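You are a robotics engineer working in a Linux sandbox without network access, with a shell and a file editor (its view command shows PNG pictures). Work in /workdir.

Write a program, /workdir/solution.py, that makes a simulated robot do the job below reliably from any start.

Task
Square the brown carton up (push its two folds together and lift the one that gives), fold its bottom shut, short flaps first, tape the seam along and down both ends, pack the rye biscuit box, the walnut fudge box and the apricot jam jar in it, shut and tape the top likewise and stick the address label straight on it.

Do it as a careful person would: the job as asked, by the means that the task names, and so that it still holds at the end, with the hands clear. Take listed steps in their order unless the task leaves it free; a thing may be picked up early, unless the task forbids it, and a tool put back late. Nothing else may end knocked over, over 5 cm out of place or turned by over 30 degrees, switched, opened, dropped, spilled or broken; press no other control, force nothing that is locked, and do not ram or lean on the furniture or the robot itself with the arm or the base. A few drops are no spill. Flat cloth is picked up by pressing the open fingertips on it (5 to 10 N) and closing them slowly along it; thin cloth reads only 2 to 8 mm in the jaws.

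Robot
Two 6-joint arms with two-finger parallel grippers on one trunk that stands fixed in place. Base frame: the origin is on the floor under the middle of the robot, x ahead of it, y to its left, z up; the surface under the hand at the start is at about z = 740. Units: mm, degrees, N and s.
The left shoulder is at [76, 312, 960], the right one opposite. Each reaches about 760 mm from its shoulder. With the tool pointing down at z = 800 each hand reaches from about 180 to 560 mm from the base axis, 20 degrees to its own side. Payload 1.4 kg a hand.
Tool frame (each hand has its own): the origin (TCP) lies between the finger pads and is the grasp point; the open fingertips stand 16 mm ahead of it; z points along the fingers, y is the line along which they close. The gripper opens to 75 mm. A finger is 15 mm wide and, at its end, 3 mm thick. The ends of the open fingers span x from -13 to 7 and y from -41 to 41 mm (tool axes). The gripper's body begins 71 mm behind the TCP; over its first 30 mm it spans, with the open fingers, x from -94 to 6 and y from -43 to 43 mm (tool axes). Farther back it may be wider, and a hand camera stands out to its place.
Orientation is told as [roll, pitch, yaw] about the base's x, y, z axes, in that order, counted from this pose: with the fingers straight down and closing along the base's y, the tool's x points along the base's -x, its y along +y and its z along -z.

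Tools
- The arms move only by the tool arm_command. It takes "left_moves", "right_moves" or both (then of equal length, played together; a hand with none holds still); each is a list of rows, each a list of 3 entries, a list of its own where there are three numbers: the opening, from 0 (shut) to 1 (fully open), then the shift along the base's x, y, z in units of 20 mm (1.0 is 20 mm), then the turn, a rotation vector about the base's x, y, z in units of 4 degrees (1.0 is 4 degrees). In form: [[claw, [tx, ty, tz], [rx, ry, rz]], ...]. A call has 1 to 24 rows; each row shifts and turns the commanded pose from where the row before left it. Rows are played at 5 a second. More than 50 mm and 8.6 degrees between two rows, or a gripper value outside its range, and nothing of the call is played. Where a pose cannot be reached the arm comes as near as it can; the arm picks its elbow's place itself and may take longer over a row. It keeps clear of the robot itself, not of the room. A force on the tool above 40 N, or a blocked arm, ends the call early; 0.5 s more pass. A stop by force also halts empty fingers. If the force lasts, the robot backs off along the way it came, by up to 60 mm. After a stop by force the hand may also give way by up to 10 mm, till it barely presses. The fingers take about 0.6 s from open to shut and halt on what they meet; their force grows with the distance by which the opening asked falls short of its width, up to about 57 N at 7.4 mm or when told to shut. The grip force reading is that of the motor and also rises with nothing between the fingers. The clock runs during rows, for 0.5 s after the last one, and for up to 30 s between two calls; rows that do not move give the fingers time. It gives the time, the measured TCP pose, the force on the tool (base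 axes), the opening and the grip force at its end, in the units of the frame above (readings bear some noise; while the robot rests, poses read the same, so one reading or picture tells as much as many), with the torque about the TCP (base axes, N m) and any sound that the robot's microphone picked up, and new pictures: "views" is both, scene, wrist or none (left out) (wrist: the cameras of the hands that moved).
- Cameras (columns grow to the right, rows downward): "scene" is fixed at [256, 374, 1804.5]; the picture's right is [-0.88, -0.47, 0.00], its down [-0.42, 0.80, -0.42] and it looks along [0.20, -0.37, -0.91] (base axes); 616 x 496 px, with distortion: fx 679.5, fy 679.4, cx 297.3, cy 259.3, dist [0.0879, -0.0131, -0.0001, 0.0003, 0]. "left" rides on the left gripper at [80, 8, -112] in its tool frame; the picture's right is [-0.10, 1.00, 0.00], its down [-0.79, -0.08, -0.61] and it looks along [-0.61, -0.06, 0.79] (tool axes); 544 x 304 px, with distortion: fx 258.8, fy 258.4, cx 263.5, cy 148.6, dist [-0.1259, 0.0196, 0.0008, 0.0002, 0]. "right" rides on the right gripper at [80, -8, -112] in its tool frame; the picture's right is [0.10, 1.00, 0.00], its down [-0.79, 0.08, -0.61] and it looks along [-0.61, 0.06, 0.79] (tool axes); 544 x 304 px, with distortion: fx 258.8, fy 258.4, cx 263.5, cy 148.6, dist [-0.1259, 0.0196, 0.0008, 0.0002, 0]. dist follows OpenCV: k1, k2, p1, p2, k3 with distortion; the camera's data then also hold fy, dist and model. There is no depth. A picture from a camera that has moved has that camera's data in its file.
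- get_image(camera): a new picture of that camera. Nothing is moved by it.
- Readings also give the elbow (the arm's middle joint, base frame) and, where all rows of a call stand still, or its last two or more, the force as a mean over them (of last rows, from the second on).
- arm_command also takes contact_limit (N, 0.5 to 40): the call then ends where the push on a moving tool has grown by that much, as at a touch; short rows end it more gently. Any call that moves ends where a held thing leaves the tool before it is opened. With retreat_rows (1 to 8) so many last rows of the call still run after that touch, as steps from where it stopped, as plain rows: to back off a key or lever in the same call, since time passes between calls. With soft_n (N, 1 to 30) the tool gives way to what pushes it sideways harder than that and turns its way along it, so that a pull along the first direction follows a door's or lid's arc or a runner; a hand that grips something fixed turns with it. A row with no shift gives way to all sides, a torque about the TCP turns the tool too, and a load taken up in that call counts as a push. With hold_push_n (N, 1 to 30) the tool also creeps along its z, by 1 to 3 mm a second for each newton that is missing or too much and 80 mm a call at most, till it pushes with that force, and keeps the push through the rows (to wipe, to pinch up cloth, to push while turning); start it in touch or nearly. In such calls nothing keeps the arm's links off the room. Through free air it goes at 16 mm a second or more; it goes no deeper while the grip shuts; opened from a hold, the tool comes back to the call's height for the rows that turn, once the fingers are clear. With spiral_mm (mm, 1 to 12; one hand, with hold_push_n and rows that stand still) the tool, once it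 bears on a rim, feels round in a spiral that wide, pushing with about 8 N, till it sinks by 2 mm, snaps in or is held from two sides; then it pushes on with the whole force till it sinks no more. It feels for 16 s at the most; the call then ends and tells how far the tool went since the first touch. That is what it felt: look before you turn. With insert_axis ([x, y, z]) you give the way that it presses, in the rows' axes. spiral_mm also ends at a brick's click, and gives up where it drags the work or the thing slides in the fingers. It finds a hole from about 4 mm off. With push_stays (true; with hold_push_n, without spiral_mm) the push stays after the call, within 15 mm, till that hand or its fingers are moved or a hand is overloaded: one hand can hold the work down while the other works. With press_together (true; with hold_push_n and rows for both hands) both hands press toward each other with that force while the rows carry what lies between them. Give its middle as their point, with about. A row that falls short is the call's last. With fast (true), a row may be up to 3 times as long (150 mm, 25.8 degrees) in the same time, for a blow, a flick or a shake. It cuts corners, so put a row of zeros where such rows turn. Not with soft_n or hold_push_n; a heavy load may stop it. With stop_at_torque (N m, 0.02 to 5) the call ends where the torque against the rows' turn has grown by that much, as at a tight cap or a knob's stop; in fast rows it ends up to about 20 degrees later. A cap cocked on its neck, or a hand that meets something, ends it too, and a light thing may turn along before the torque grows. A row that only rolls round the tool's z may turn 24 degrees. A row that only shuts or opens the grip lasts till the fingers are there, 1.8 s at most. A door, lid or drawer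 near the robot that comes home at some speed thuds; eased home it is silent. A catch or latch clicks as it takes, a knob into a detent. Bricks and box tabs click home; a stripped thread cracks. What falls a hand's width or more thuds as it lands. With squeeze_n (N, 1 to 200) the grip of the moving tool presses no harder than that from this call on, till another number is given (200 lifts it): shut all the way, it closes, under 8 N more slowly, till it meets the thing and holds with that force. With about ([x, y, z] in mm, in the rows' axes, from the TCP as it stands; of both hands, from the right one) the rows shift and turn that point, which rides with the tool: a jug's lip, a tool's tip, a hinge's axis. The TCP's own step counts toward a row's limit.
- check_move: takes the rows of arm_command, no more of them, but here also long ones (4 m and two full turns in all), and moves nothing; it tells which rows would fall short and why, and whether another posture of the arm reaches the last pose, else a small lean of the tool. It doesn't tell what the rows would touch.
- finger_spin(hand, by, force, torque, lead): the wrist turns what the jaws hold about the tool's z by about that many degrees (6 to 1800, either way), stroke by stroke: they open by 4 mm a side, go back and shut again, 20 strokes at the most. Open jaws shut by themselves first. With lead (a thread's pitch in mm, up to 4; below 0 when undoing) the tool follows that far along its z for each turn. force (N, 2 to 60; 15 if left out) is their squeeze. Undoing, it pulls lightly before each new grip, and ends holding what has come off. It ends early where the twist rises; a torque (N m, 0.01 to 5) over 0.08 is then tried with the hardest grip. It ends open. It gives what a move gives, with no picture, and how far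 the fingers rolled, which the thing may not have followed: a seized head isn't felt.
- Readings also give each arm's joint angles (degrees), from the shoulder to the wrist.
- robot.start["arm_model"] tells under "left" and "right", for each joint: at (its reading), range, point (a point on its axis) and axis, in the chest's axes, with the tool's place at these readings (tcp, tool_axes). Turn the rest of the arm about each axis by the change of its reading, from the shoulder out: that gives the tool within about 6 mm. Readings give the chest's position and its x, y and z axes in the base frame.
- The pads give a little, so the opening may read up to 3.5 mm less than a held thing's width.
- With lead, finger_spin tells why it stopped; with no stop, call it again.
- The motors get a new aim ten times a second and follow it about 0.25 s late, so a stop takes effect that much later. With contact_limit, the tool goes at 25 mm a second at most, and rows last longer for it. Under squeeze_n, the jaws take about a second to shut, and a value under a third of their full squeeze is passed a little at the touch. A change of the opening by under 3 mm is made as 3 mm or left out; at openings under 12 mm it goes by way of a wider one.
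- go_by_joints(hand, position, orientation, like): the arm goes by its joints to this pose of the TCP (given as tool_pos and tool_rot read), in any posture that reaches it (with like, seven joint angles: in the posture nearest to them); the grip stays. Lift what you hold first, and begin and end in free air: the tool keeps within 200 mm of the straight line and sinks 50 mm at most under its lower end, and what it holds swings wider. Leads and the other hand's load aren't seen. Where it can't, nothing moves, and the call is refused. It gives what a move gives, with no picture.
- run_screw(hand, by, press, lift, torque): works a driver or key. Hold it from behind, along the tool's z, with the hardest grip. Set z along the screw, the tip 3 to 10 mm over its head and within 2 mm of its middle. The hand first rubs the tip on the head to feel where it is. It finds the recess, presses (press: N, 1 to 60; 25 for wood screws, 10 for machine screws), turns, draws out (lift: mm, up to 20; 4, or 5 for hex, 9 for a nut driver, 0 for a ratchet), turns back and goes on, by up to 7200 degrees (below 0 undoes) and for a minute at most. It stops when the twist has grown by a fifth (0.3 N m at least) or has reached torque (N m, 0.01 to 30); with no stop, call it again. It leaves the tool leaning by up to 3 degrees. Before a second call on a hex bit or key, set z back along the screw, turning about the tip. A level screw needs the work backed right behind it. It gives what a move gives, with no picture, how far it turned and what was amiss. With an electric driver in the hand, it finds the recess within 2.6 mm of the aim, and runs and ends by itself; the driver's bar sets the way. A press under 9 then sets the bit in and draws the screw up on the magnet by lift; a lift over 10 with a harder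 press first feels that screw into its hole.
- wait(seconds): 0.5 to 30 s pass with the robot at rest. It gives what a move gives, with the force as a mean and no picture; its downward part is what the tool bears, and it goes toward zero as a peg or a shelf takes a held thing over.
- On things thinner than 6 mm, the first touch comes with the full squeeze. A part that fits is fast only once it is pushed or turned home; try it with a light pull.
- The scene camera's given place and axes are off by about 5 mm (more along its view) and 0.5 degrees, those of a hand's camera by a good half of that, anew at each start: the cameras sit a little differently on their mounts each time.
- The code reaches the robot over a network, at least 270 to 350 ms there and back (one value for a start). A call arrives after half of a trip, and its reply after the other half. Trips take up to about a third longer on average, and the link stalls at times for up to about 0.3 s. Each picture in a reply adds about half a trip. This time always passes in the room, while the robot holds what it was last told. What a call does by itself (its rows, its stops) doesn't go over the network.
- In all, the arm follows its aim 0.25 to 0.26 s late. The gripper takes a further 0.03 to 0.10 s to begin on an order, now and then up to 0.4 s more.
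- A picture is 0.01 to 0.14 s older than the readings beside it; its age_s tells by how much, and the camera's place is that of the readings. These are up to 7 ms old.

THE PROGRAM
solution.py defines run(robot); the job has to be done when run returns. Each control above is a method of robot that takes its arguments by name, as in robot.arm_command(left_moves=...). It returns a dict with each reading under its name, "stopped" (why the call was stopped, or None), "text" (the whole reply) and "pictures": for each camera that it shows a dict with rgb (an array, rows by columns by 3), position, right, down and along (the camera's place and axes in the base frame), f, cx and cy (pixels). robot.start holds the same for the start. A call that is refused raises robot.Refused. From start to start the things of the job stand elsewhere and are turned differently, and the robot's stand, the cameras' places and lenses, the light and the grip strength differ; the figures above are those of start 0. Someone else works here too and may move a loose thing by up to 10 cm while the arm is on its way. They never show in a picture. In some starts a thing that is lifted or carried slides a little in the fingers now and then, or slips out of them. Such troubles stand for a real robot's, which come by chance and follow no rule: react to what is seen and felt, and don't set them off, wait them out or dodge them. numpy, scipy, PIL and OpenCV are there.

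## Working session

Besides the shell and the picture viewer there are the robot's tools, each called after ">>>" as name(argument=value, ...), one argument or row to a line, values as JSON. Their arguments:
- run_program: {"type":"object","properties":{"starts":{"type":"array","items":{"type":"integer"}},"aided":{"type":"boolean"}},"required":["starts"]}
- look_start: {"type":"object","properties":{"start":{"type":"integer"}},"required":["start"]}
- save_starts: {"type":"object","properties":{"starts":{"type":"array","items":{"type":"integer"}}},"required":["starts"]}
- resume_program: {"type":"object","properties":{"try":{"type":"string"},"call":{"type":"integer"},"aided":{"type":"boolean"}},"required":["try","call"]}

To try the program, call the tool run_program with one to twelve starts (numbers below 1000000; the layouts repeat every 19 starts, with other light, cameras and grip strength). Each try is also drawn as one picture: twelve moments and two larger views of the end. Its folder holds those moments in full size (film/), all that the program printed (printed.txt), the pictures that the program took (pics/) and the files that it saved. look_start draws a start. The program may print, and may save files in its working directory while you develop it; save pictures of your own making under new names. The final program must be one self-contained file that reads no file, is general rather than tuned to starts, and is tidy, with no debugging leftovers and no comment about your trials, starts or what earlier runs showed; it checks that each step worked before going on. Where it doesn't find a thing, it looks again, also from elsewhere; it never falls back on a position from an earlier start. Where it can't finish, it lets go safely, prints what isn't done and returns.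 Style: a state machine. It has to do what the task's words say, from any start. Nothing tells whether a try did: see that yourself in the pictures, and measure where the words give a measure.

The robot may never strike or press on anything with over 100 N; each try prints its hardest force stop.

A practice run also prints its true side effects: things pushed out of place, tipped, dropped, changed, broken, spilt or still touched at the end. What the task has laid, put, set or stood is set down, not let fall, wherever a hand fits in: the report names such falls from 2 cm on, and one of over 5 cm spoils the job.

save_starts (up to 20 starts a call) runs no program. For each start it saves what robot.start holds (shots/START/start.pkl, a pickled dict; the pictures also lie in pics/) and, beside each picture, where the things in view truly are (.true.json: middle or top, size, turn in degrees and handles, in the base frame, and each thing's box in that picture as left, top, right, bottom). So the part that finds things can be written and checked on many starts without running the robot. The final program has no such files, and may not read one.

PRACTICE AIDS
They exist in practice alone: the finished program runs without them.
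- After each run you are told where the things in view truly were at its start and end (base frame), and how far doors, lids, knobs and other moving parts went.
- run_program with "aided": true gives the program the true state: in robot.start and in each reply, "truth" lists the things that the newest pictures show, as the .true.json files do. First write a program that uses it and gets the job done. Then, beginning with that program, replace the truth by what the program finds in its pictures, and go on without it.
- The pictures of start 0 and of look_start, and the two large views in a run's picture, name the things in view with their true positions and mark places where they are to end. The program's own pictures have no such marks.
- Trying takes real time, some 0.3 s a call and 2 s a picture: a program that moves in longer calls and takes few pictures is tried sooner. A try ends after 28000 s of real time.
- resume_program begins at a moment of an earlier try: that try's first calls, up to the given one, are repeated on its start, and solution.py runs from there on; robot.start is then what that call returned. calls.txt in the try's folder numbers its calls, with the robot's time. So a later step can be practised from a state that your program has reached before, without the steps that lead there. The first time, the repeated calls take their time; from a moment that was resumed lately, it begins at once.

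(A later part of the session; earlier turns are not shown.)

```bash
cd /workdir; wc -l src/*.py; cat src/a_arms.py
```

```text
   463 src/a_arms.py
   507 src/b_eyes.py
   259 src/c_poses.py
   777 src/d_job.py
  2006 total
"""Square a carton up, shut and tape it, pack it and label it, with two arms.

Lengths are in mm, angles in degrees, forces in N. The parts, in order: geometry,
the arms, the cameras, what is known of the room, and the job as a state machine.
"""
from collections import Counter, namedtuple
from itertools import product

import cv2
import numpy as np
from scipy.ndimage import gaussian_filter1d
from scipy.sparse.csgraph import dijkstra
from scipy.spatial.transform import Rotation


class Trouble(Exception):
    """A step did not work."""


class Blocked(Trouble):
    """An arm met something."""


# ---------------------------------------------------------------- geometry

X, Y, Z = np.eye(3)
DOWN = np.diag([-1., 1., -1.])
TABLE = 740.

# aim: where the tool is to be once the joints have given way, if that is not p.
Pose = namedtuple('Pose', 'p R grip aim', defaults=(None, None, None))
Block = namedtuple('Block', 'mid axes half stuff')


def vec(*values):
    return np.array(values, float)


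def norm(v):
    return np.linalg.norm(v, axis=-1)


def unit(v):
    return np.asarray(v, float) / norm(v)


def at_most(v, length):
    return v * min(1, length / max(norm(v), 1e-9))


def sin(angle):
    return np.sin(np.radians(angle))


def cos(angle):
    return np.cos(np.radians(angle))


def atan2(y, x):
    return np.degrees(np.arctan2(y, x))


def wrap(angle, period=360):
    return (angle + period / 2) % period - period / 2


def ramp(x, zero, one):
    return np.clip((x - zero) / (one - zero), 0, 1)


def turn(rotvec):
    return cv2.Rodrigues(np.radians(rotvec).astype(float))[0]


def turn_of(R):
    return np.degrees(Rotation.from_matrix(R).as_rotvec())


def rot(axis, angle):
    return turn(unit(axis) * angle)


def heading(azimuth, dip=0):
    return vec(cos(azimuth) * cos(dip), sin(azimuth) * cos(dip), -sin(dip))


def frame(z, y=None, x=None):
    """Axes with the given z, and y or x as near to the given one as can be."""
    z = unit(z)
    if y is None:
        y = np.cross(z, x)
    y = unit(y - z * (y @ z))
    return np.column_stack([np.cross(y, z), y, z])


def block(mid, size, stuff='other', axes=np.eye(3)):
    return Block(np.asarray(mid, float), axes, np.asarray(size, float) / 2, stuff)


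def drum(mid, radius, height, stuff):
    return [block(mid, (1.966 * radius, .526 * radius, height), stuff, rot(Z, t)) for t in range(0, 180, 30)]


def sheet(corner, u, v, thickness=3.5):
    normal = unit(np.cross(u, v))
    axes = np.column_stack([unit(u), unit(v), normal])
    return block(corner + (u + v) / 2, (norm(u), norm(v), thickness), 'card', axes)


def moved(blocks, p, R):
    return [Block(p + R @ b.mid, R @ b.axes, b.half, b.stuff) for b in blocks]


def stacked(blocks):
    return [np.array([b[i] for b in blocks]) for i in range(3)]


def scatter(blocks):
    """Points all over the blocks' middle planes."""
    grid = np.array(list(product(np.linspace(-1, 1, 7), np.linspace(-1, 1, 5), [0])))
    return np.vstack([b.mid + (grid * b.half) @ b.axes.T for b in blocks])


def distances(points, blocks):
    """From each point to the nearest block; below zero inside it."""
    mid, axes, half = stacked(blocks)
    local = points @ axes.transpose(1, 0, 2).reshape(3, -1) - np.einsum('bi,bij->bj', mid, axes).ravel()
    out = np.abs(local.reshape(points.shape[:-1] + (-1, 3))) - half
    return (norm(np.maximum(out, 0)) + np.minimum(out.max(-1), 0)).min(-1)


# ---------------------------------------------------------------- the arms

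HANDS = ('left', 'right')
SIDE = {'left': 1, 'right': -1}
OTHER = {'left': 'right', 'right': 'left'}
LIMITS = np.array([[-148, 173], [-88, 118], [2, 175], [-88, 88], [2, 178], [-118, 118]], float)
STIFFNESS = vec(300, 280, 300, 15, 14, 11)  # N m per radian
UPPER_ARM, FOREARM, ELBOW_BEND = 264., np.hypot(245, 60), atan2(60, 245)
OPENING = 75.
FINGER_BALLS = 16
PLATFORM = block((-80, 0, 435), (450, 860, 870))
# The robot keeps its arms this far from its platform and mast.
BODY = [block((-63, 0, 440), (484, 860, 880)), block((-60, 0, 1300), (150, 150, 900))]


def solve(hand, p, R):
    """Joint angles for a pose, and by how many degrees they stay inside their limits."""
    side = SIDE[hand]
    wrist = p - 166.3 * R[:, 2] - 44 * R[:, 0] - (60, 300 * side, 960)
    swivel = atan2(wrist[1], wrist[0])
    local = rot(Z, -swivel) @ R
    yaw = atan2(local[1, 2], np.hypot(local[0, 2], local[2, 2]))
    pitch = atan2(-local[2, 2], local[0, 2])
    rest = (rot(Y, pitch) @ rot(Z, yaw)).T @ local
    out, up = norm(wrist[:2]) - 20 - 74 * cos(pitch), wrist[2] + 74 * sin(pitch)
    span = max(np.hypot(out, up), 20)
    shoulder, elbow = np.degrees(np.arccos(np.clip([
        (UPPER_ARM ** 2 + span ** 2 - FOREARM ** 2) / (2 * UPPER_ARM * span),
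        (UPPER_ARM ** 2 + FOREARM ** 2 - span ** 2) / (2 * UPPER_ARM * FOREARM)], -1, 1)))
    lift = 90 - atan2(up, out) - shoulder
    fore = lift + 90 - elbow + ELBOW_BEND
    roll = atan2(rest[2, 1], rest[1, 1])
    q = vec(-side * swivel, lift, 90 + fore - lift, pitch - fore, 90 + side * yaw, -side * roll)
    slack = min((q - LIMITS[:, 0]).min(), (LIMITS[:, 1] - q).min(), .6 * (UPPER_ARM + FOREARM - span))
    return q, slack


def slack(hand, pose):
    return solve(hand, pose.p, pose.R)[1]


def chain(hand, q):
    """For rows of joint angles: the TCP, the tool's axes, and a point and the axis of each joint."""
    side = SIDE[hand]
    q = np.atleast_2d(q) - (0, 0, 90, 0, 90, 0)
    links = (((0, 0, 0), -side * Z), ((20, 0, 0), Y), ((0, 0, 264), Y),
             ((245, 0, 60), Y), ((74, 0, 0), side * Z), ((0, 0, 0), -side * X))
    at, R, points, axes = vec(60, 300 * side, 960), np.tile(np.eye(3), (len(q), 1, 1)), [], []
    for angles, (step, axis) in zip(q.T, links):
        at = at + R @ vec(*step)
        points.append(at)
        axes.append(R @ axis)
        R = R @ Rotation.from_rotvec(np.radians(angles)[:, None] * axis).as_matrix()
    R = R @ rot(Y, 90)
    return at + R @ vec(44, 0, 166.3), R, np.stack(points, 1), np.stack(axes, 1)


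def pose_of(hand, q):
    p, R = chain(hand, q)[:2]
    return Pose(p[0], R[0])


def offset_pose(hand, pose, offsets):
    return pose_of(hand, solve(hand, pose.p, pose.R)[0] + offsets)


def within_limits(hand, pose):
    """The pose, tilted about its TCP as far as the wrist's limits call for."""
    for _ in range(4):
        q = solve(hand, pose.p, pose.R)[0]
        allowed = np.clip(q, LIMITS[:, 0] + 1.5, LIMITS[:, 1] - 1.5)
        if np.abs(allowed - q)[3:].max() > .3:
            pose = pose._replace(R=pose_of(hand, allowed).R)
    return pose


def pushing(hand, pose, *loads):
    """What to command so that the soft joints leave the tool at pose while it exerts loads (force, point)."""
    q = solve(hand, pose.p, pose.R)[0]
    points, axes = (part[0] for part in chain(hand, q)[2:])
    torque = sum((np.cross(at - points, force) * axes).sum(1) for force, at in loads) / 1000
    return pose_of(hand, q + np.degrees(torque / STIFFNESS))._replace(grip=pose.grip, aim=pose.p)


def tip_corner(R, along, grip=0):
    """The corner of the fingertips that leads along that direction, in tool axes."""
    local = R.T @ along
    return vec(7 if local[0] > 0 else -13, (3 + grip * OPENING / 2) * np.sign(local[1]), 16)


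def balls(hand, q, grip, load=()):
    """Middles and radii of balls that cover the arm, for rows of joint angles."""
    half = grip * OPENING / 2
    finger = ((-3, 2, 9, 9), (-6, 4, -6, 13), (-28, 4, -10, 11), (-8, 7, -28, 15), (-48, 6, -30, 14),
              (-10, 9, -54, 17), (-42, 9, -54, 17), (-76, 9, -54, 17))
    tool = [(x, s * (half + y), z, r) for x, y, z, r in finger for s in (1, -1)]
    tool += [(x, y, -80, 19) for x in (-78, -44, -10) for y in (-29, 0, 29)]
    tool += [(-80, 0, -106, 20), (-44, 0, -115, 35), (-44, 0, -150, 35)]
    tool += [(x, 8 * SIDE[hand], -112, r) for x, r in ((10, 11), (32, 11), (54, 11), (80, 21))]
    tool = np.array(tool + list(load), float)
    p, R, points, _ = chain(hand, q)
    middles, radii = [p[:, None] + tool[:, :3] @ R.transpose(0, 2, 1)], list(tool[:, 3])
    for a, b, count, radius in ((4, 3, 3, 37), (3, 2, 7, 36), (2, 1, 7, 38)):
        along = np.linspace(0, 1, count)[:, None]
        middles.append(points[:, a, None] + (points[:, b, None] - points[:, a, None]) * along)
        radii += [radius] * count
    return np.concatenate(middles, 1), np.array(radii)


def gaps(balls_a, balls_b):
    """For each row and each of the first balls, how far it is from the nearest of the second."""
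    (a, radii_a), (b, radii_b) = balls_a, balls_b
    squares = (a ** 2).sum(-1)[..., None] + (b ** 2).sum(-1)[:, None] - 2 * a @ b.transpose(0, 2, 1)
    return (np.sqrt(np.maximum(squares, 0)) - radii_b).min(-1) - radii_a


def room(steps, blocks, load=(), enough=25):
    """The least that the arms have to spare over steps of poses, to their limits, the blocks and each other.

    The load is the right hand's.
    """
    least, covers = enough, {}
    for hand in HANDS:
        rows = [i for i, step in enumerate(steps) if hand in step]
        if rows:
            q, spare = zip(*(solve(hand, *steps[i][hand][:2]) for i in rows))
            grip = max(steps[i][hand].grip or 0 for i in rows)
            middles, radii = balls(hand, np.array(q), grip, load if hand == 'right' else ())
            covers[hand] = (np.array(rows), middles, radii)
            least = min(least, 2 * min(spare), (distances(middles, blocks + BODY) - radii).min(),
                        (middles[..., 2] - radii)[:, FINGER_BALLS:].min() - TABLE)
    if len(covers) == 2:
        _, *both = np.intersect1d(covers['left'][0], covers['right'][0], return_indices=True)
        if len(both[0]):
            pair = [(middles[rows, FINGER_BALLS:], radii[FINGER_BALLS:])
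                    for rows, (_, middles, radii) in zip(both, covers.values())]
            least = min(least, gaps(*pair).min())
    return least


def arm_blocks(hand, pose, pad):
    """The arm as the cameras see it; the fingers and their base come first."""
    blocks = []
    for s in (1, -1):
        for z, back in ((8, -20), (-8, -38), (-24, -58), (-40, -80), (-60, -95)):
            thick = 3 + (24 - z) * .27
            mid = ((back + 7) / 2, s * (pose.grip * OPENING + thick) / 2, z)
            blocks.append(block(mid, vec(7 - back, thick, 18) + pad))
    blocks += [block((-44, 0, -82), vec(104, 96, 30) + pad), block((-44, 0, -150), vec(66, 66, 120) + pad),
               block((35, 8 * SIDE[hand], -112), vec(120, 24, 26) + pad)]
    blocks = moved(blocks, pose.p, pose.R)
    points = chain(hand, solve(hand, pose.p, pose.R)[0])[2][0]
    for a, b in zip(points[1:4], points[2:5]):
        axes = frame(b - a, y=np.cross(b - a, Z) + 1e-6)
        blocks.append(block((a + b) / 2, vec(80, 90, norm(b - a) + 50) + pad, axes=axes))
    return blocks


class Arms:
    """Both arms, in true poses: the joints' offsets are taken out of readings and commands."""

    def __init__(self, robot):
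        self.robot = robot
        self.reply = robot.start
        self.offsets = {hand: np.zeros(6) for hand in HANDS}
        self.trim = {hand: np.zeros(3) for hand in HANDS}
        self.load = {hand: () for hand in HANDS}
        self.sent = {hand: self.reading(hand) for hand in HANDS}
        self.heard = ''
        self.random = np.random.default_rng(0)

    def gap(self, hand):
        return self.reply[hand + '_finger_gap']

    def force(self, hand):
        return vec(*self.reply[hand + '_ft_force'])

    def reading(self, hand):
        R = Rotation.from_euler('xyz', self.reply[hand + '_tool_rot'], degrees=True).as_matrix() @ DOWN
        return Pose(vec(*self.reply[hand + '_tool_pos']), R, float(np.clip(self.gap(hand) / OPENING, 0, 1)))

    def pose(self, hand):
        reading = self.reading(hand)
        return offset_pose(hand, reading, self.offsets[hand])._replace(grip=reading.grip)

    def goal(self, hand):
        return offset_pose(hand, self.sent[hand], self.offsets[hand])._replace(grip=self.sent[hand].grip)

    def wait(self, seconds):
        self.reply = self.robot.wait(seconds=seconds)

    def play(self, tracks, **options):
        """Plays one pose a row for each hand; tells whether a touch that was asked for ended it."""
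        count = max(map(len, tracks.values()))
        for first in range(0, count, 24):
            moves, sent = {}, dict(self.sent)
            for hand, track in tracks.items():
                rows = moves[hand + '_moves'] = []
                for i in range(first, min(first + 24, count)):
                    pose = track[min(i, len(track) - 1)]
                    new = within_limits(hand, offset_pose(hand, pose, -self.offsets[hand]))._replace(grip=float(pose.grip))
                    shift, swing = at_most(new.p - sent[hand].p, 49), at_most(turn_of(new.R @ sent[hand].R.T), 8.5)
                    rows.append([new.grip, (shift / 20).tolist(), (swing / 4).tolist()])
                    sent[hand] = Pose(sent[hand].p + shift, turn(swing) @ sent[hand].R, new.grip)
            self.reply = self.robot.arm_command(**moves, **options)
            self.sent = sent
            text, stopped = self.reply['text'], self.reply['stopped']
            self.heard += ' '.join(line for line in text.split('\n') if 'heard' in line)
            for hand in tracks:
                if stopped or 'hand out of reach' in text:
                    self.sent[hand] = self.reading(hand)._replace(grip=sent[hand].grip)
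            if stopped and 'contact_limit' in options:
                return True
            if stopped:
                raise Blocked(str(stopped))
        return False

    def move(self, step=30, swing=7, rest=0, learn=0, **given):
        """Goes straight through the poses given for each hand, both in step.

        learn is the share of the last pose's miss that is added to the moves that follow.
        """
        ways = {hand: given.pop(hand) for hand in HANDS if hand in given}
        ways = {hand: way if isinstance(way, list) else [way] for hand, way in ways.items()}
        now = {hand: self.goal(hand) for hand in ways}
        tracks = {hand: [] for hand in ways}
        for k in range(max(map(len, ways.values()))):
            to = {}
            for hand, way in ways.items():
                p, R, grip, _ = way[min(k, len(way) - 1)]
                to[hand] = Pose(now[hand].p if p is None else p + self.trim[hand],
                                now[hand].R if R is None else R, now[hand].grip if grip is None else grip)
            turns = {hand: turn_of(to[hand].R @ now[hand].R.T) for hand in ways}
            need = max(max(norm(to[hand].p - now[hand].p) / step, norm(turns[hand]) / swing) for hand in ways)
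            count = max(int(np.ceil(need - .01)), 1)
            for hand in ways:
                for part in np.arange(1, count + 1) / count:
                    p = now[hand].p + (to[hand].p - now[hand].p) * part
                    tracks[hand].append(Pose(p, turn(turns[hand] * part) @ now[hand].R, to[hand].grip))
            now = to
        touched = self.play({hand: track + track[-1:] * rest for hand, track in tracks.items()}, **given)
        if learn and not touched:
            for hand, way in ways.items():
                self.correct(hand, way[-1], learn)
        return touched

    def together(self, steps, **options):
        return self.move(**{hand: [step[hand] for step in steps] for hand in steps[0]}, **options)

    def correct(self, hand, pose, share):
        if pose.p is not None:
            miss = (pose.p if pose.aim is None else pose.aim) - self.pose(hand).p
            self.trim[hand] = at_most(self.trim[hand] + share * miss, 16)

    def untrim(self, *hands):
        for hand in hands or HANDS:
            self.trim[hand] = np.zeros(3)

    def shift(self, hand, by, grip=None, **options):
        return self.move(**{hand: Pose(self.goal(hand).p - self.trim[hand] + by, None, grip)}, **options)

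    def jaws(self, hand, grip, **options):
        self.move(**{hand: Pose(None, None, grip)}, rest=2, **options)

    def clearance(self, hand, q, grip, blocks):
        """For rows of joint angles, how far each of the arm's balls is from the blocks and the other arm."""
        middles, radii = mine = balls(hand, q, grip, self.load[hand])
        other = self.pose(OTHER[hand])
        theirs = balls(OTHER[hand], solve(OTHER[hand], other.p, other.R)[0], other.grip, self.load[OTHER[hand]])
        things = np.minimum(distances(middles, blocks + BODY), middles[..., 2] - TABLE) - radii
        return np.minimum(things, gaps(mine, theirs))

    def route(self, hand, start, end, blocks):
        """Joint angles to pass through on a way that keeps clear of everything."""
        grip = max(start.grip, end.grip)
        ends = np.array([solve(hand, pose.p, pose.R)[0] for pose in (start, end)])
        at_ends = self.clearance(hand, ends, grip, blocks)
        weights = vec(6, 6, 5, 4, 3.5, 2)

        def free(q, margin):
            away = norm((q[:, None] - ends) * weights)[..., None]
            need = np.minimum((at_ends - 3 + .12 * away).min(1), margin)
            return (self.clearance(hand, q, grip, blocks) >= need).all(1)

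        def between(a, b):
            return np.linspace(a, b, int(norm((b - a) * weights) / 14) + 2)

        nodes = list(ends)
        for pose in (start, end):
            for by in (Z * 45, Z * 110, -pose.R[:, 2] * 45, -pose.R[:, 2] * 100):
                nodes.append(np.clip(solve(hand, pose.p + by, pose.R)[0], LIMITS[:, 0] + 3, LIMITS[:, 1] - 3))
        for margin, spread in ((22, 8), (20, 16), (14, 28), (8, 20), (2, 35)):
            line = ends[0] + (ends[1] - ends[0]) * self.random.uniform(-.1, 1.1, (90, 1))
            drawn = line + self.random.normal(size=(90, 6)) * spread + vec(0, -.6, 0, 0, 0, 0) * spread
            drawn = np.vstack([nodes[2:], np.clip(drawn, LIMITS[:, 0] + 3, LIMITS[:, 1] - 3)])
            graph = np.vstack([ends, drawn[free(drawn, margin)]])
            cost, tried = norm((graph[:, None] - graph) * weights) + 15, set()
            for _ in range(120):
                length, before = dijkstra(cost, indices=1, return_predecessors=True)
                if not np.isfinite(length[0]):
                    break
                way = [0]
                while way[-1] != 1:
                    way.append(before[way[-1]])
                for a, b in zip(way, way[1:]):
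                    if (a, b) not in tried and not free(between(graph[a], graph[b]), margin).all():
                        cost[a, b] = cost[b, a] = 0
                        break
                    tried.add((a, b))
                else:
                    return graph[way]
        raise Trouble(f'the {hand} arm finds no free way')

    def travel(self, hand, pose, blocks, step=35):
        """Goes to a pose through free air, round the blocks, and notes by how much it missed."""
        start = self.goal(hand)
        pose = within_limits(hand, pose)._replace(grip=start.grip if pose.grip is None else pose.grip)
        if slack(hand, pose) < 0:
            raise Trouble(f'the {hand} arm cannot reach its place')
        way = self.route(hand, start, pose, blocks)
        p, R = chain(hand, np.vstack([np.linspace(a, b, 100) for a, b in zip(way, way[1:])]))[:2]
        moves, swings = norm(np.diff(p, axis=0)), norm(turn_of(R[1:] @ R[:-1].transpose(0, 2, 1)))
        gone = np.cumsum(np.maximum(moves, 3 * swings))
        pace = np.minimum(1, .4 + np.minimum(gone, gone[-1] - gone) / 120)
        rows = np.cumsum(np.maximum(moves / step, swings / 7.5) / pace)
        picks = np.searchsorted(rows, np.linspace(0, rows[-1], int(rows[-1]) + 2)[1:-1])
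        track = [Pose(p[i], R[i], pose.grip) for i in (*picks, -1)]
        self.untrim(hand)
        self.play({hand: track})
        self.correct(hand, pose, .9)
```

```bash
cd /workdir; cat src/c_poses.py; cat solution.py; cat dev/stub.py; cat dev/ed.py; cat dev/dr.sh
```

```text
# ---------------------------------------------------------------- how the hands meet the carton

def touching(hand, point, R, force, grip=0, tip=None):
    """The pose that puts a point of the fingertips on that point and pushes there."""
    pose = Pose(point - R @ (tip_corner(R, force, grip) if tip is None else tip), R, grip)
    return pushing(hand, pose, (force, point))


def gun_grip(roller, axes, grip=0):
    """The right hand on the handle of the gun, with the hand's camera over the roll."""
    return Pose(roller + axes @ vec(-175, 33.5, -5), axes @ np.diag([1., -1, -1]) @ rot(Y, 8), grip)


GUN_BALLS = np.array([(x, 33.5, 0, 17) for x in range(-283, -155, 20)] + [(0, 0, z, 14) for z in (-16, 0, 16)]
                     + [(-103.5 + 36 * cos(t), 58.5 + 36 * sin(t), z, 21) for t in range(0, 360, 45) for z in (-10, 10)]
                     + [(-30, 21, z, 16) for z in (-14, 14)])


def gun_balls():
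    """Balls that cover the gun, in the axes of the hand that holds it."""
    grip = gun_grip(np.zeros(3), np.eye(3))
    return [(*((part[:3] - grip.p) @ grip.R), part[3]) for part in GUN_BALLS]


def lying_gun(place, lift=0):
    """The roller and the axes of the gun while it lies at that place."""
    axes = rot(Z, place[2])
    return vec(*place[:2], TABLE + 29 + lift) + axes @ ROLLER, axes


def gun_pinch(place, pitch, lift=0, grip=0):
    """The right hand on the handle the other way round, as it can reach it where the gun first lies."""
    roller, axes = lying_gun(place, lift)
    return Pose(roller + axes @ vec(-225, 33.5, -1), axes @ rot(Y, -pitch) @ DOWN, grip)


def gun_turning(start, end):
    """The places through which the gun goes as it turns about its roll."""
    def roll(yaw):
        return rot(Z, yaw) @ vec(38, 8, 0)

    return [place - roll(place[2]) for place in np.linspace(start + roll(start[2]), end + roll(end[2]), 7)]


def goods_grip(name, place, azimuth, lift=0, grip=1):
    """The left hand on one of the goods, pointing along that azimuth."""
    past, height, dip = (-5, 32, 54) if name == JAR else (GOODS[name][0] / 2 - 15, 28, 80)
    return Pose(vec(*place[:2], TABLE + height + lift) + heading(azimuth) * past,
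                frame(heading(azimuth, dip), y=heading(azimuth + 90)), grip)


class Sleeve:
    """The carton while it lies: u runs from its left fold to the right one, v away from the robot."""

    def __init__(self, x, y, yaw, along=0, tilts=((0, 30), (0, 30))):
        self.u, self.v = heading(yaw), heading(yaw + 90)
        self.origin = vec(x, y, TABLE) + self.v * along
        self.upright = rot(Z, yaw + 90) @ DOWN
        self.pitch = {hand: rot(self.u, pitch) for hand, (pitch, _) in zip(HANDS, tilts)}
        self.lean = {hand: lean for hand, (_, lean) in zip(HANDS, tilts)}
        self.felt, self.floor = {hand: 0 for hand in HANDS}, 0

    def edge(self, hand, R):
        return vec(np.interp(R[2, 0], (-.1, .1), (7, -13)), -3 * SIDE[hand], 16)

    def finger(self, hand, u, z, force=0):
        """The leading edge of a shut hand's fingertips at that place, pushing toward the other hand."""
        side = SIDE[hand]
        R = self.pitch[hand] @ rot(self.v, -side * self.lean[hand]) @ self.upright
        point = self.origin + self.u * (u + self.felt[hand]) + Z * (z + self.floor * (hand == 'left'))
        return touching(hand, point, R, side * force * self.u, 0, self.edge(hand, R))

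    def beside(self, out, heights):
        return {hand: self.finger(hand, u - SIDE[hand] * out, z) for hand, u, z in zip(HANDS, (-101, 251), heights)}

    def squeezed(self, angle, force, heights):
        """Both folds pushed together, where their layers meet, while the right one rises."""
        return {'left': self.finger('left', -101 + .3 * force, heights[0], force),
                'right': self.finger('right', 101 + 150 * cos(angle) - .3 * force,
                                     heights[1] + 150 * sin(angle) - 5 - angle / 12, force)}

    def on_top(self, hand):
        u = -20 if hand == 'left' else 150
        return self.origin + self.u * u + Z * (10 + u / 100)

    def pressing(self, z, forces=None):
        """Both hands on top of the flat carton."""
        return {hand: touching(hand, self.on_top(hand) + Z * z,
                               self.pitch[hand] @ rot(self.v, -SIDE[hand] * 12) @ self.upright,
                               forces[hand] if forces else -.01 * Z) for hand in HANDS}

    def astride(self, angle, shift, press=0, out=0):
        """The right hand's fingers on both sides of the raised fold."""
        R = rot(self.v, 24) @ self.pitch['right'] @ self.upright
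        u = shift + out + 103 + 150 * cos(angle) - min(12 * cos(angle) / sin(angle), 5)
        tip = vec(np.interp(R[2, 0], (-.1, .1), (7, -13)), -22, 16)
        return Pose(self.origin + self.u * u + Z * (150 * sin(angle) - 11 - press) - R @ tip, R, 44 / OPENING)

    def opened(self, angle, shift):
        return {'left': self.finger('left', shift - 102, np.interp(angle, (40, 90), (7, 18)), 2),
                'right': self.astride(angle, shift, np.interp(angle, (40, 80), (8, 0)))}


def upper_hinge(x, y, yaw, angle):
    """The hinge of the lying carton's upper flap on the robot's side."""
    return vec(x, y, TABLE + 1 + 2 * WIDE * sin(angle)) + heading(yaw) * WIDE * cos(angle) - heading(yaw + 90) * 53


def flap_pinch(hinge, azimuth, angle, grip=0, reach=52):
    """The right hand on a flap that leans toward it, at that angle over the level."""
    along = heading(azimuth, angle)
    return Pose(hinge - along * reach, frame(along, x=heading(azimuth - 90)), grip)


def scooping(hinge, azimuth, angle):
    """The way on which the right hand's lower finger gets under a level flap."""
    pinch = flap_pinch(hinge, azimuth, angle, .85)
    lower = pinch.R[:, 2] * 16 - heading(azimuth, angle - 90) * pinch.grip * OPENING / 2
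    return [pinch._replace(p=hinge - heading(azimuth) * out + Z * z - lower)
            for out, z in ((92, 35), (92, -14), (66, -24))] + [pinch]


def crease(angle, reach):
    """The force that holds a flap at that angle."""
    return np.interp(angle, (0, 12, 100), (0, 340, 420)) / reach


class Rim:
    """The upright carton's upper end: s runs along the seam to the near end, o to the left, z up from the hinges."""

    def __init__(self, end, x, y, seam, skew=0):
        self.end, self.seam, self.skew = end, seam, skew
        self.middle, self.axes = vec(x, y, RIM[end]), seam_axes(seam)
        self.a, self.d = self.axes[:, 0], self.axes[:, 1]

    def at(self, s, o, z):
        return self.middle + self.axes @ vec(s, o, z)

    def way(self, s, o, z):
        return self.axes @ vec(s, o, z)

    def flap(self, name, angle, reach, along, gap):
        """A point on the outer face of a flap, and the direction that folds it."""
        across = self.way(sin(self.skew), cos(self.skew), 0)
        sign = 1 if name in ('near', 'left') else -1
        if name in ('near', 'far'):
            hinge, out = self.at(sign * LONG, 0, -4) + across * along, sign * np.cross(Z, across)
        else:
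            hinge, out = self.at(along, 0, 0) + sign * WIDE * across, sign * self.d
        normal = out * cos(angle) + Z * sin(angle)
        return hinge + (Z * cos(angle) - out * sin(angle)) * reach + normal * gap, -normal

    def from_near(self, dip, roll=0):
        return rot(self.a, roll) @ frame(heading(self.seam + 180, dip), y=self.d)

    def from_right(self, dip, roll=0):
        return rot(self.d, roll) @ frame(heading(self.seam - 90, dip), y=self.a)

    def tipped(self, tilt, last_angle, lift=0):
        """The right hand on the left flap while the carton is tilted on the lower edge of its right side."""
        hinge = self.at(0, 154 * sin(tilt) - 181 * cos(tilt) - WIDE, 181 * sin(tilt) + 154 * cos(tilt) - 182 + lift)
        return flap_pinch(hinge, self.seam - 90, np.interp(tilt, (55, 90), (70, last_angle)))

    def spreading(self, out, z, force=0):
        """Both hands inside, bearing outward on the long flaps."""
        left, right, half = self.from_near(58, 18), self.from_right(52), WIDE * cos(self.skew) + out
        along = WIDE * sin(self.skew)
        return {'left': touching('left', self.at(15 + along, half, z), left, self.d * force, 0, vec(-3, 11, -12)),
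                'right': touching('right', self.at(15 - along, -half, z), right, -self.d * force, 0, vec(7, 0, -12))}

    def on_near(self, angle, gap=0, effort=1):
        """The left hand's fingertips near the edge of the near flap."""
        point, way = self.flap('near', angle, 63, 0, gap)
        dip = np.interp(angle, (15, 45, 85), (40, 42, 46) if self.end == 'top' else (22, 32, 44))
        return touching('left', point, self.from_near(dip), way * (crease(angle, 63) * effort + .01))

    def on_creased(self, angle, gap=0):
        """The left hand on the near flap once it is creased, low enough to leave room for the right one."""
        point, way = self.flap('near', angle, 45, 8, gap)
        return touching('left', point, self.from_near(36), way * (6.5 * ramp(angle - 2 * gap, 50, 92) + .01))

    def behind_near(self, gap, z=-18, force=0):
        """The left hand's fingertips behind the near wall, just under its hinge."""
        R = self.from_near(40 if self.end == 'top' else 22)
        return touching('left', self.at(LONG + 2 + gap, 0, z), R, -self.a * (force + .01))

    def on_far(self, angle, reach, along, gap=0, grip=1):
        """The far one of the right hand's open fingers on the far flap."""
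        point, way = self.flap('far', angle, reach, along, gap)
        R = self.from_right(np.interp(angle, (0, 40, 90), (42, 50, 67)), np.interp(angle, (0, 60), (12, 20)))
        return touching('right', point, R, way * crease(angle, reach), grip, vec(7, -grip * OPENING / 2, 16))

    def folding_near(self, angle, gap=0):
        """The left hand folds the near flap; the right one backs the carton up, lower down on the far flap."""
        return {'left': self.on_near(angle, gap), 'right': self.on_far(9 * min(angle / 12, cos(angle)), 50, 0, gap)}

    def folding_far(self, angle, gap=0):
        """The right hand folds the far flap; the left one backs the carton up."""
        return {'left': self.behind_near(gap, force=crease(angle, 60) * cos(angle)),
                'right': self.on_far(angle, 60, np.interp(angle, (45, 90), (0, -32)), gap, .5)}

    def fork(self, z, roll=0, force=0):
        """The right hand's open fingers, one on each short flap."""
        R = self.from_right(70, roll)
        return pushing('right', Pose(self.at(-38.5, -36, z) - R @ vec(7, -38.5, 16), R, 1), (-Z * force, self.at(0, -36, z)))

    def pinch_top(self, angle, grip=0, back=0):
        """The left hand's fingers round the upper edge of the left flap."""
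        R = rot(self.a, -angle) @ self.from_near(58)
        return Pose(self.flap('left', angle, 64, 10, 0)[0] - R[:, 2] * back, R, grip)

    def pinch_left(self, angle, grip=0, back=0, lower=3, brace=0):
        """The left hand's fingers round the near edge of the left flap; brace is their push to the right."""
        bend = rot(self.a, -angle)
        R = bend @ self.from_near(42 if self.end == 'top' else 22)
        hinge = self.at(88 + WIDE * sin(self.skew), WIDE * cos(self.skew), -lower)
        p = hinge + bend @ Z * 54 - R[:, 2] * back
        return pushing('left', Pose(p, R, grip), (-self.d * brace, p))

    def on_right(self, angle, gap=0, effort=0, force=0):
        point, way = self.flap('right', angle, 58, np.interp(angle, (20, 45, 70, 90), (55, 35, 8, -5)), gap)
        R = self.from_right(np.interp(angle, (15, 45, 90), (18, 32, 56)), 15)
        return touching('right', point, R, way * (crease(angle, 58) * effort + force), 0, tip_corner(R, way))

    def folding_right(self, angle):
        """The right hand folds the right flap; the left one holds the carton by the left flap."""
        effort = np.interp(angle, (50, 90), (1, .7))
        return {'left': self.pinch_left(42, brace=crease(angle, 58) * cos(angle) * .8),
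                'right': self.on_right(angle, effort=effort)}

    def holding(self, z, force=0, o=0, grip=.8):
        """The left hand's open fingers, one on each long flap."""
        return touching('left', self.at(80, o, z), self.from_near(52), -Z * force, grip, vec(7, 0, 16))

    def holding_aside(self, z, force=0):
        """The left hand on the taped part of the left flap, leaning out of the gun's way."""
        R = frame(self.way(-.7, -.8, -1), x=self.a)
        return touching('left', self.at(20, 55, z), R, -Z * (force + .01))

    def taping(self, s, z, lean, along=0, up=0, o=0):
        """The gun's roller at that place, its handle leaning toward the near end."""
        roller, x = self.at(s, o, z), -self.a * sin(lean) - Z * cos(lean)
        axes = np.column_stack([x, np.cross(x, self.d), -self.d])
        return pushing('right', gun_grip(roller, axes),
                       (self.way(along, 0, up), roller), (Z * 4.5, roller + axes @ vec(-120, 45, 0)))

    def between(self, s, z, gap=0, force=0, weight=0):
        """A fingertip of each hand on the long walls, so that the carton can swing between them."""
        axes = {'left': frame(self.way(-.58, -.66, -.48), y=self.way(0, 1, -.6)),
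                'right': frame(self.way(.3, .8, -.5), y=self.a)}
        return {hand: touching(hand, self.at(s, SIDE[hand] * (WIDE + 2 + gap), z - self.middle[2]), R,
                               -SIDE[hand] * self.d * force + Z * weight, 0, tip_corner(R, -SIDE[hand] * self.d))
                for hand, R in axes.items()}

    def inside(self, s, o, z, dip, tilt=0):
        """The left hand over or in the carton, leaning so that its fingers point to the left."""
        return Pose(self.at(s, o, z - self.middle[2]), self.from_near(dip, -tilt))
import sys; sys.path.insert(0,'/workdir/dev')
from harness import *
def run(robot): Dev(robot,spy=('fold_short','fold_long','tape','turn_over')).run(most=8)
import sys; sys.path.insert(0,'/workdir/dev')
from harness import *
def run(robot): Dev(robot,spy=('tape','turn_over')).run(most=50)
def sub(f,a,b,n=1):
    f='/workdir/src/'+{'a':'a_arms','b':'b_eyes','c':'c_poses','d':'d_job'}[f]+'.py'; s=open(f).read(); assert s.count(a)>=1,(f,a); open(f,'w').write(s.replace(a,b,n))
def between(f,a,b,new):
    f='/workdir/src/'+{'a':'a_arms','b':'b_eyes','c':'c_poses','d':'d_job'}[f]+'.py'; s=open(f).read(); i=s.index(a); k=s.index(b,i) if b else len(s); open(f,'w').write(s[:i]+new+s[k:])
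f(){ sed 's/fold_[a-z]*:([^)]*)([-0-9]*, .l., .fing., .arm., [0-9]*)//g; s/put_gun_down:([^)]*)([^)]*table[^)]*)//g; s/tape:([^)]*)([^)]*body., .body[^)]*)//g' | tr -d "'" | sed 's/, /,/g; s/  */ /g' | cut -c1-700; }
timeout 560 python dry.py "$1" $3 > /tmp/d1.txt 2>&1 &
timeout 560 python dry.py "$2" $3 > /tmp/d2.txt 2>&1; wait; cat /tmp/d1.txt /tmp/d2.txt | f
```

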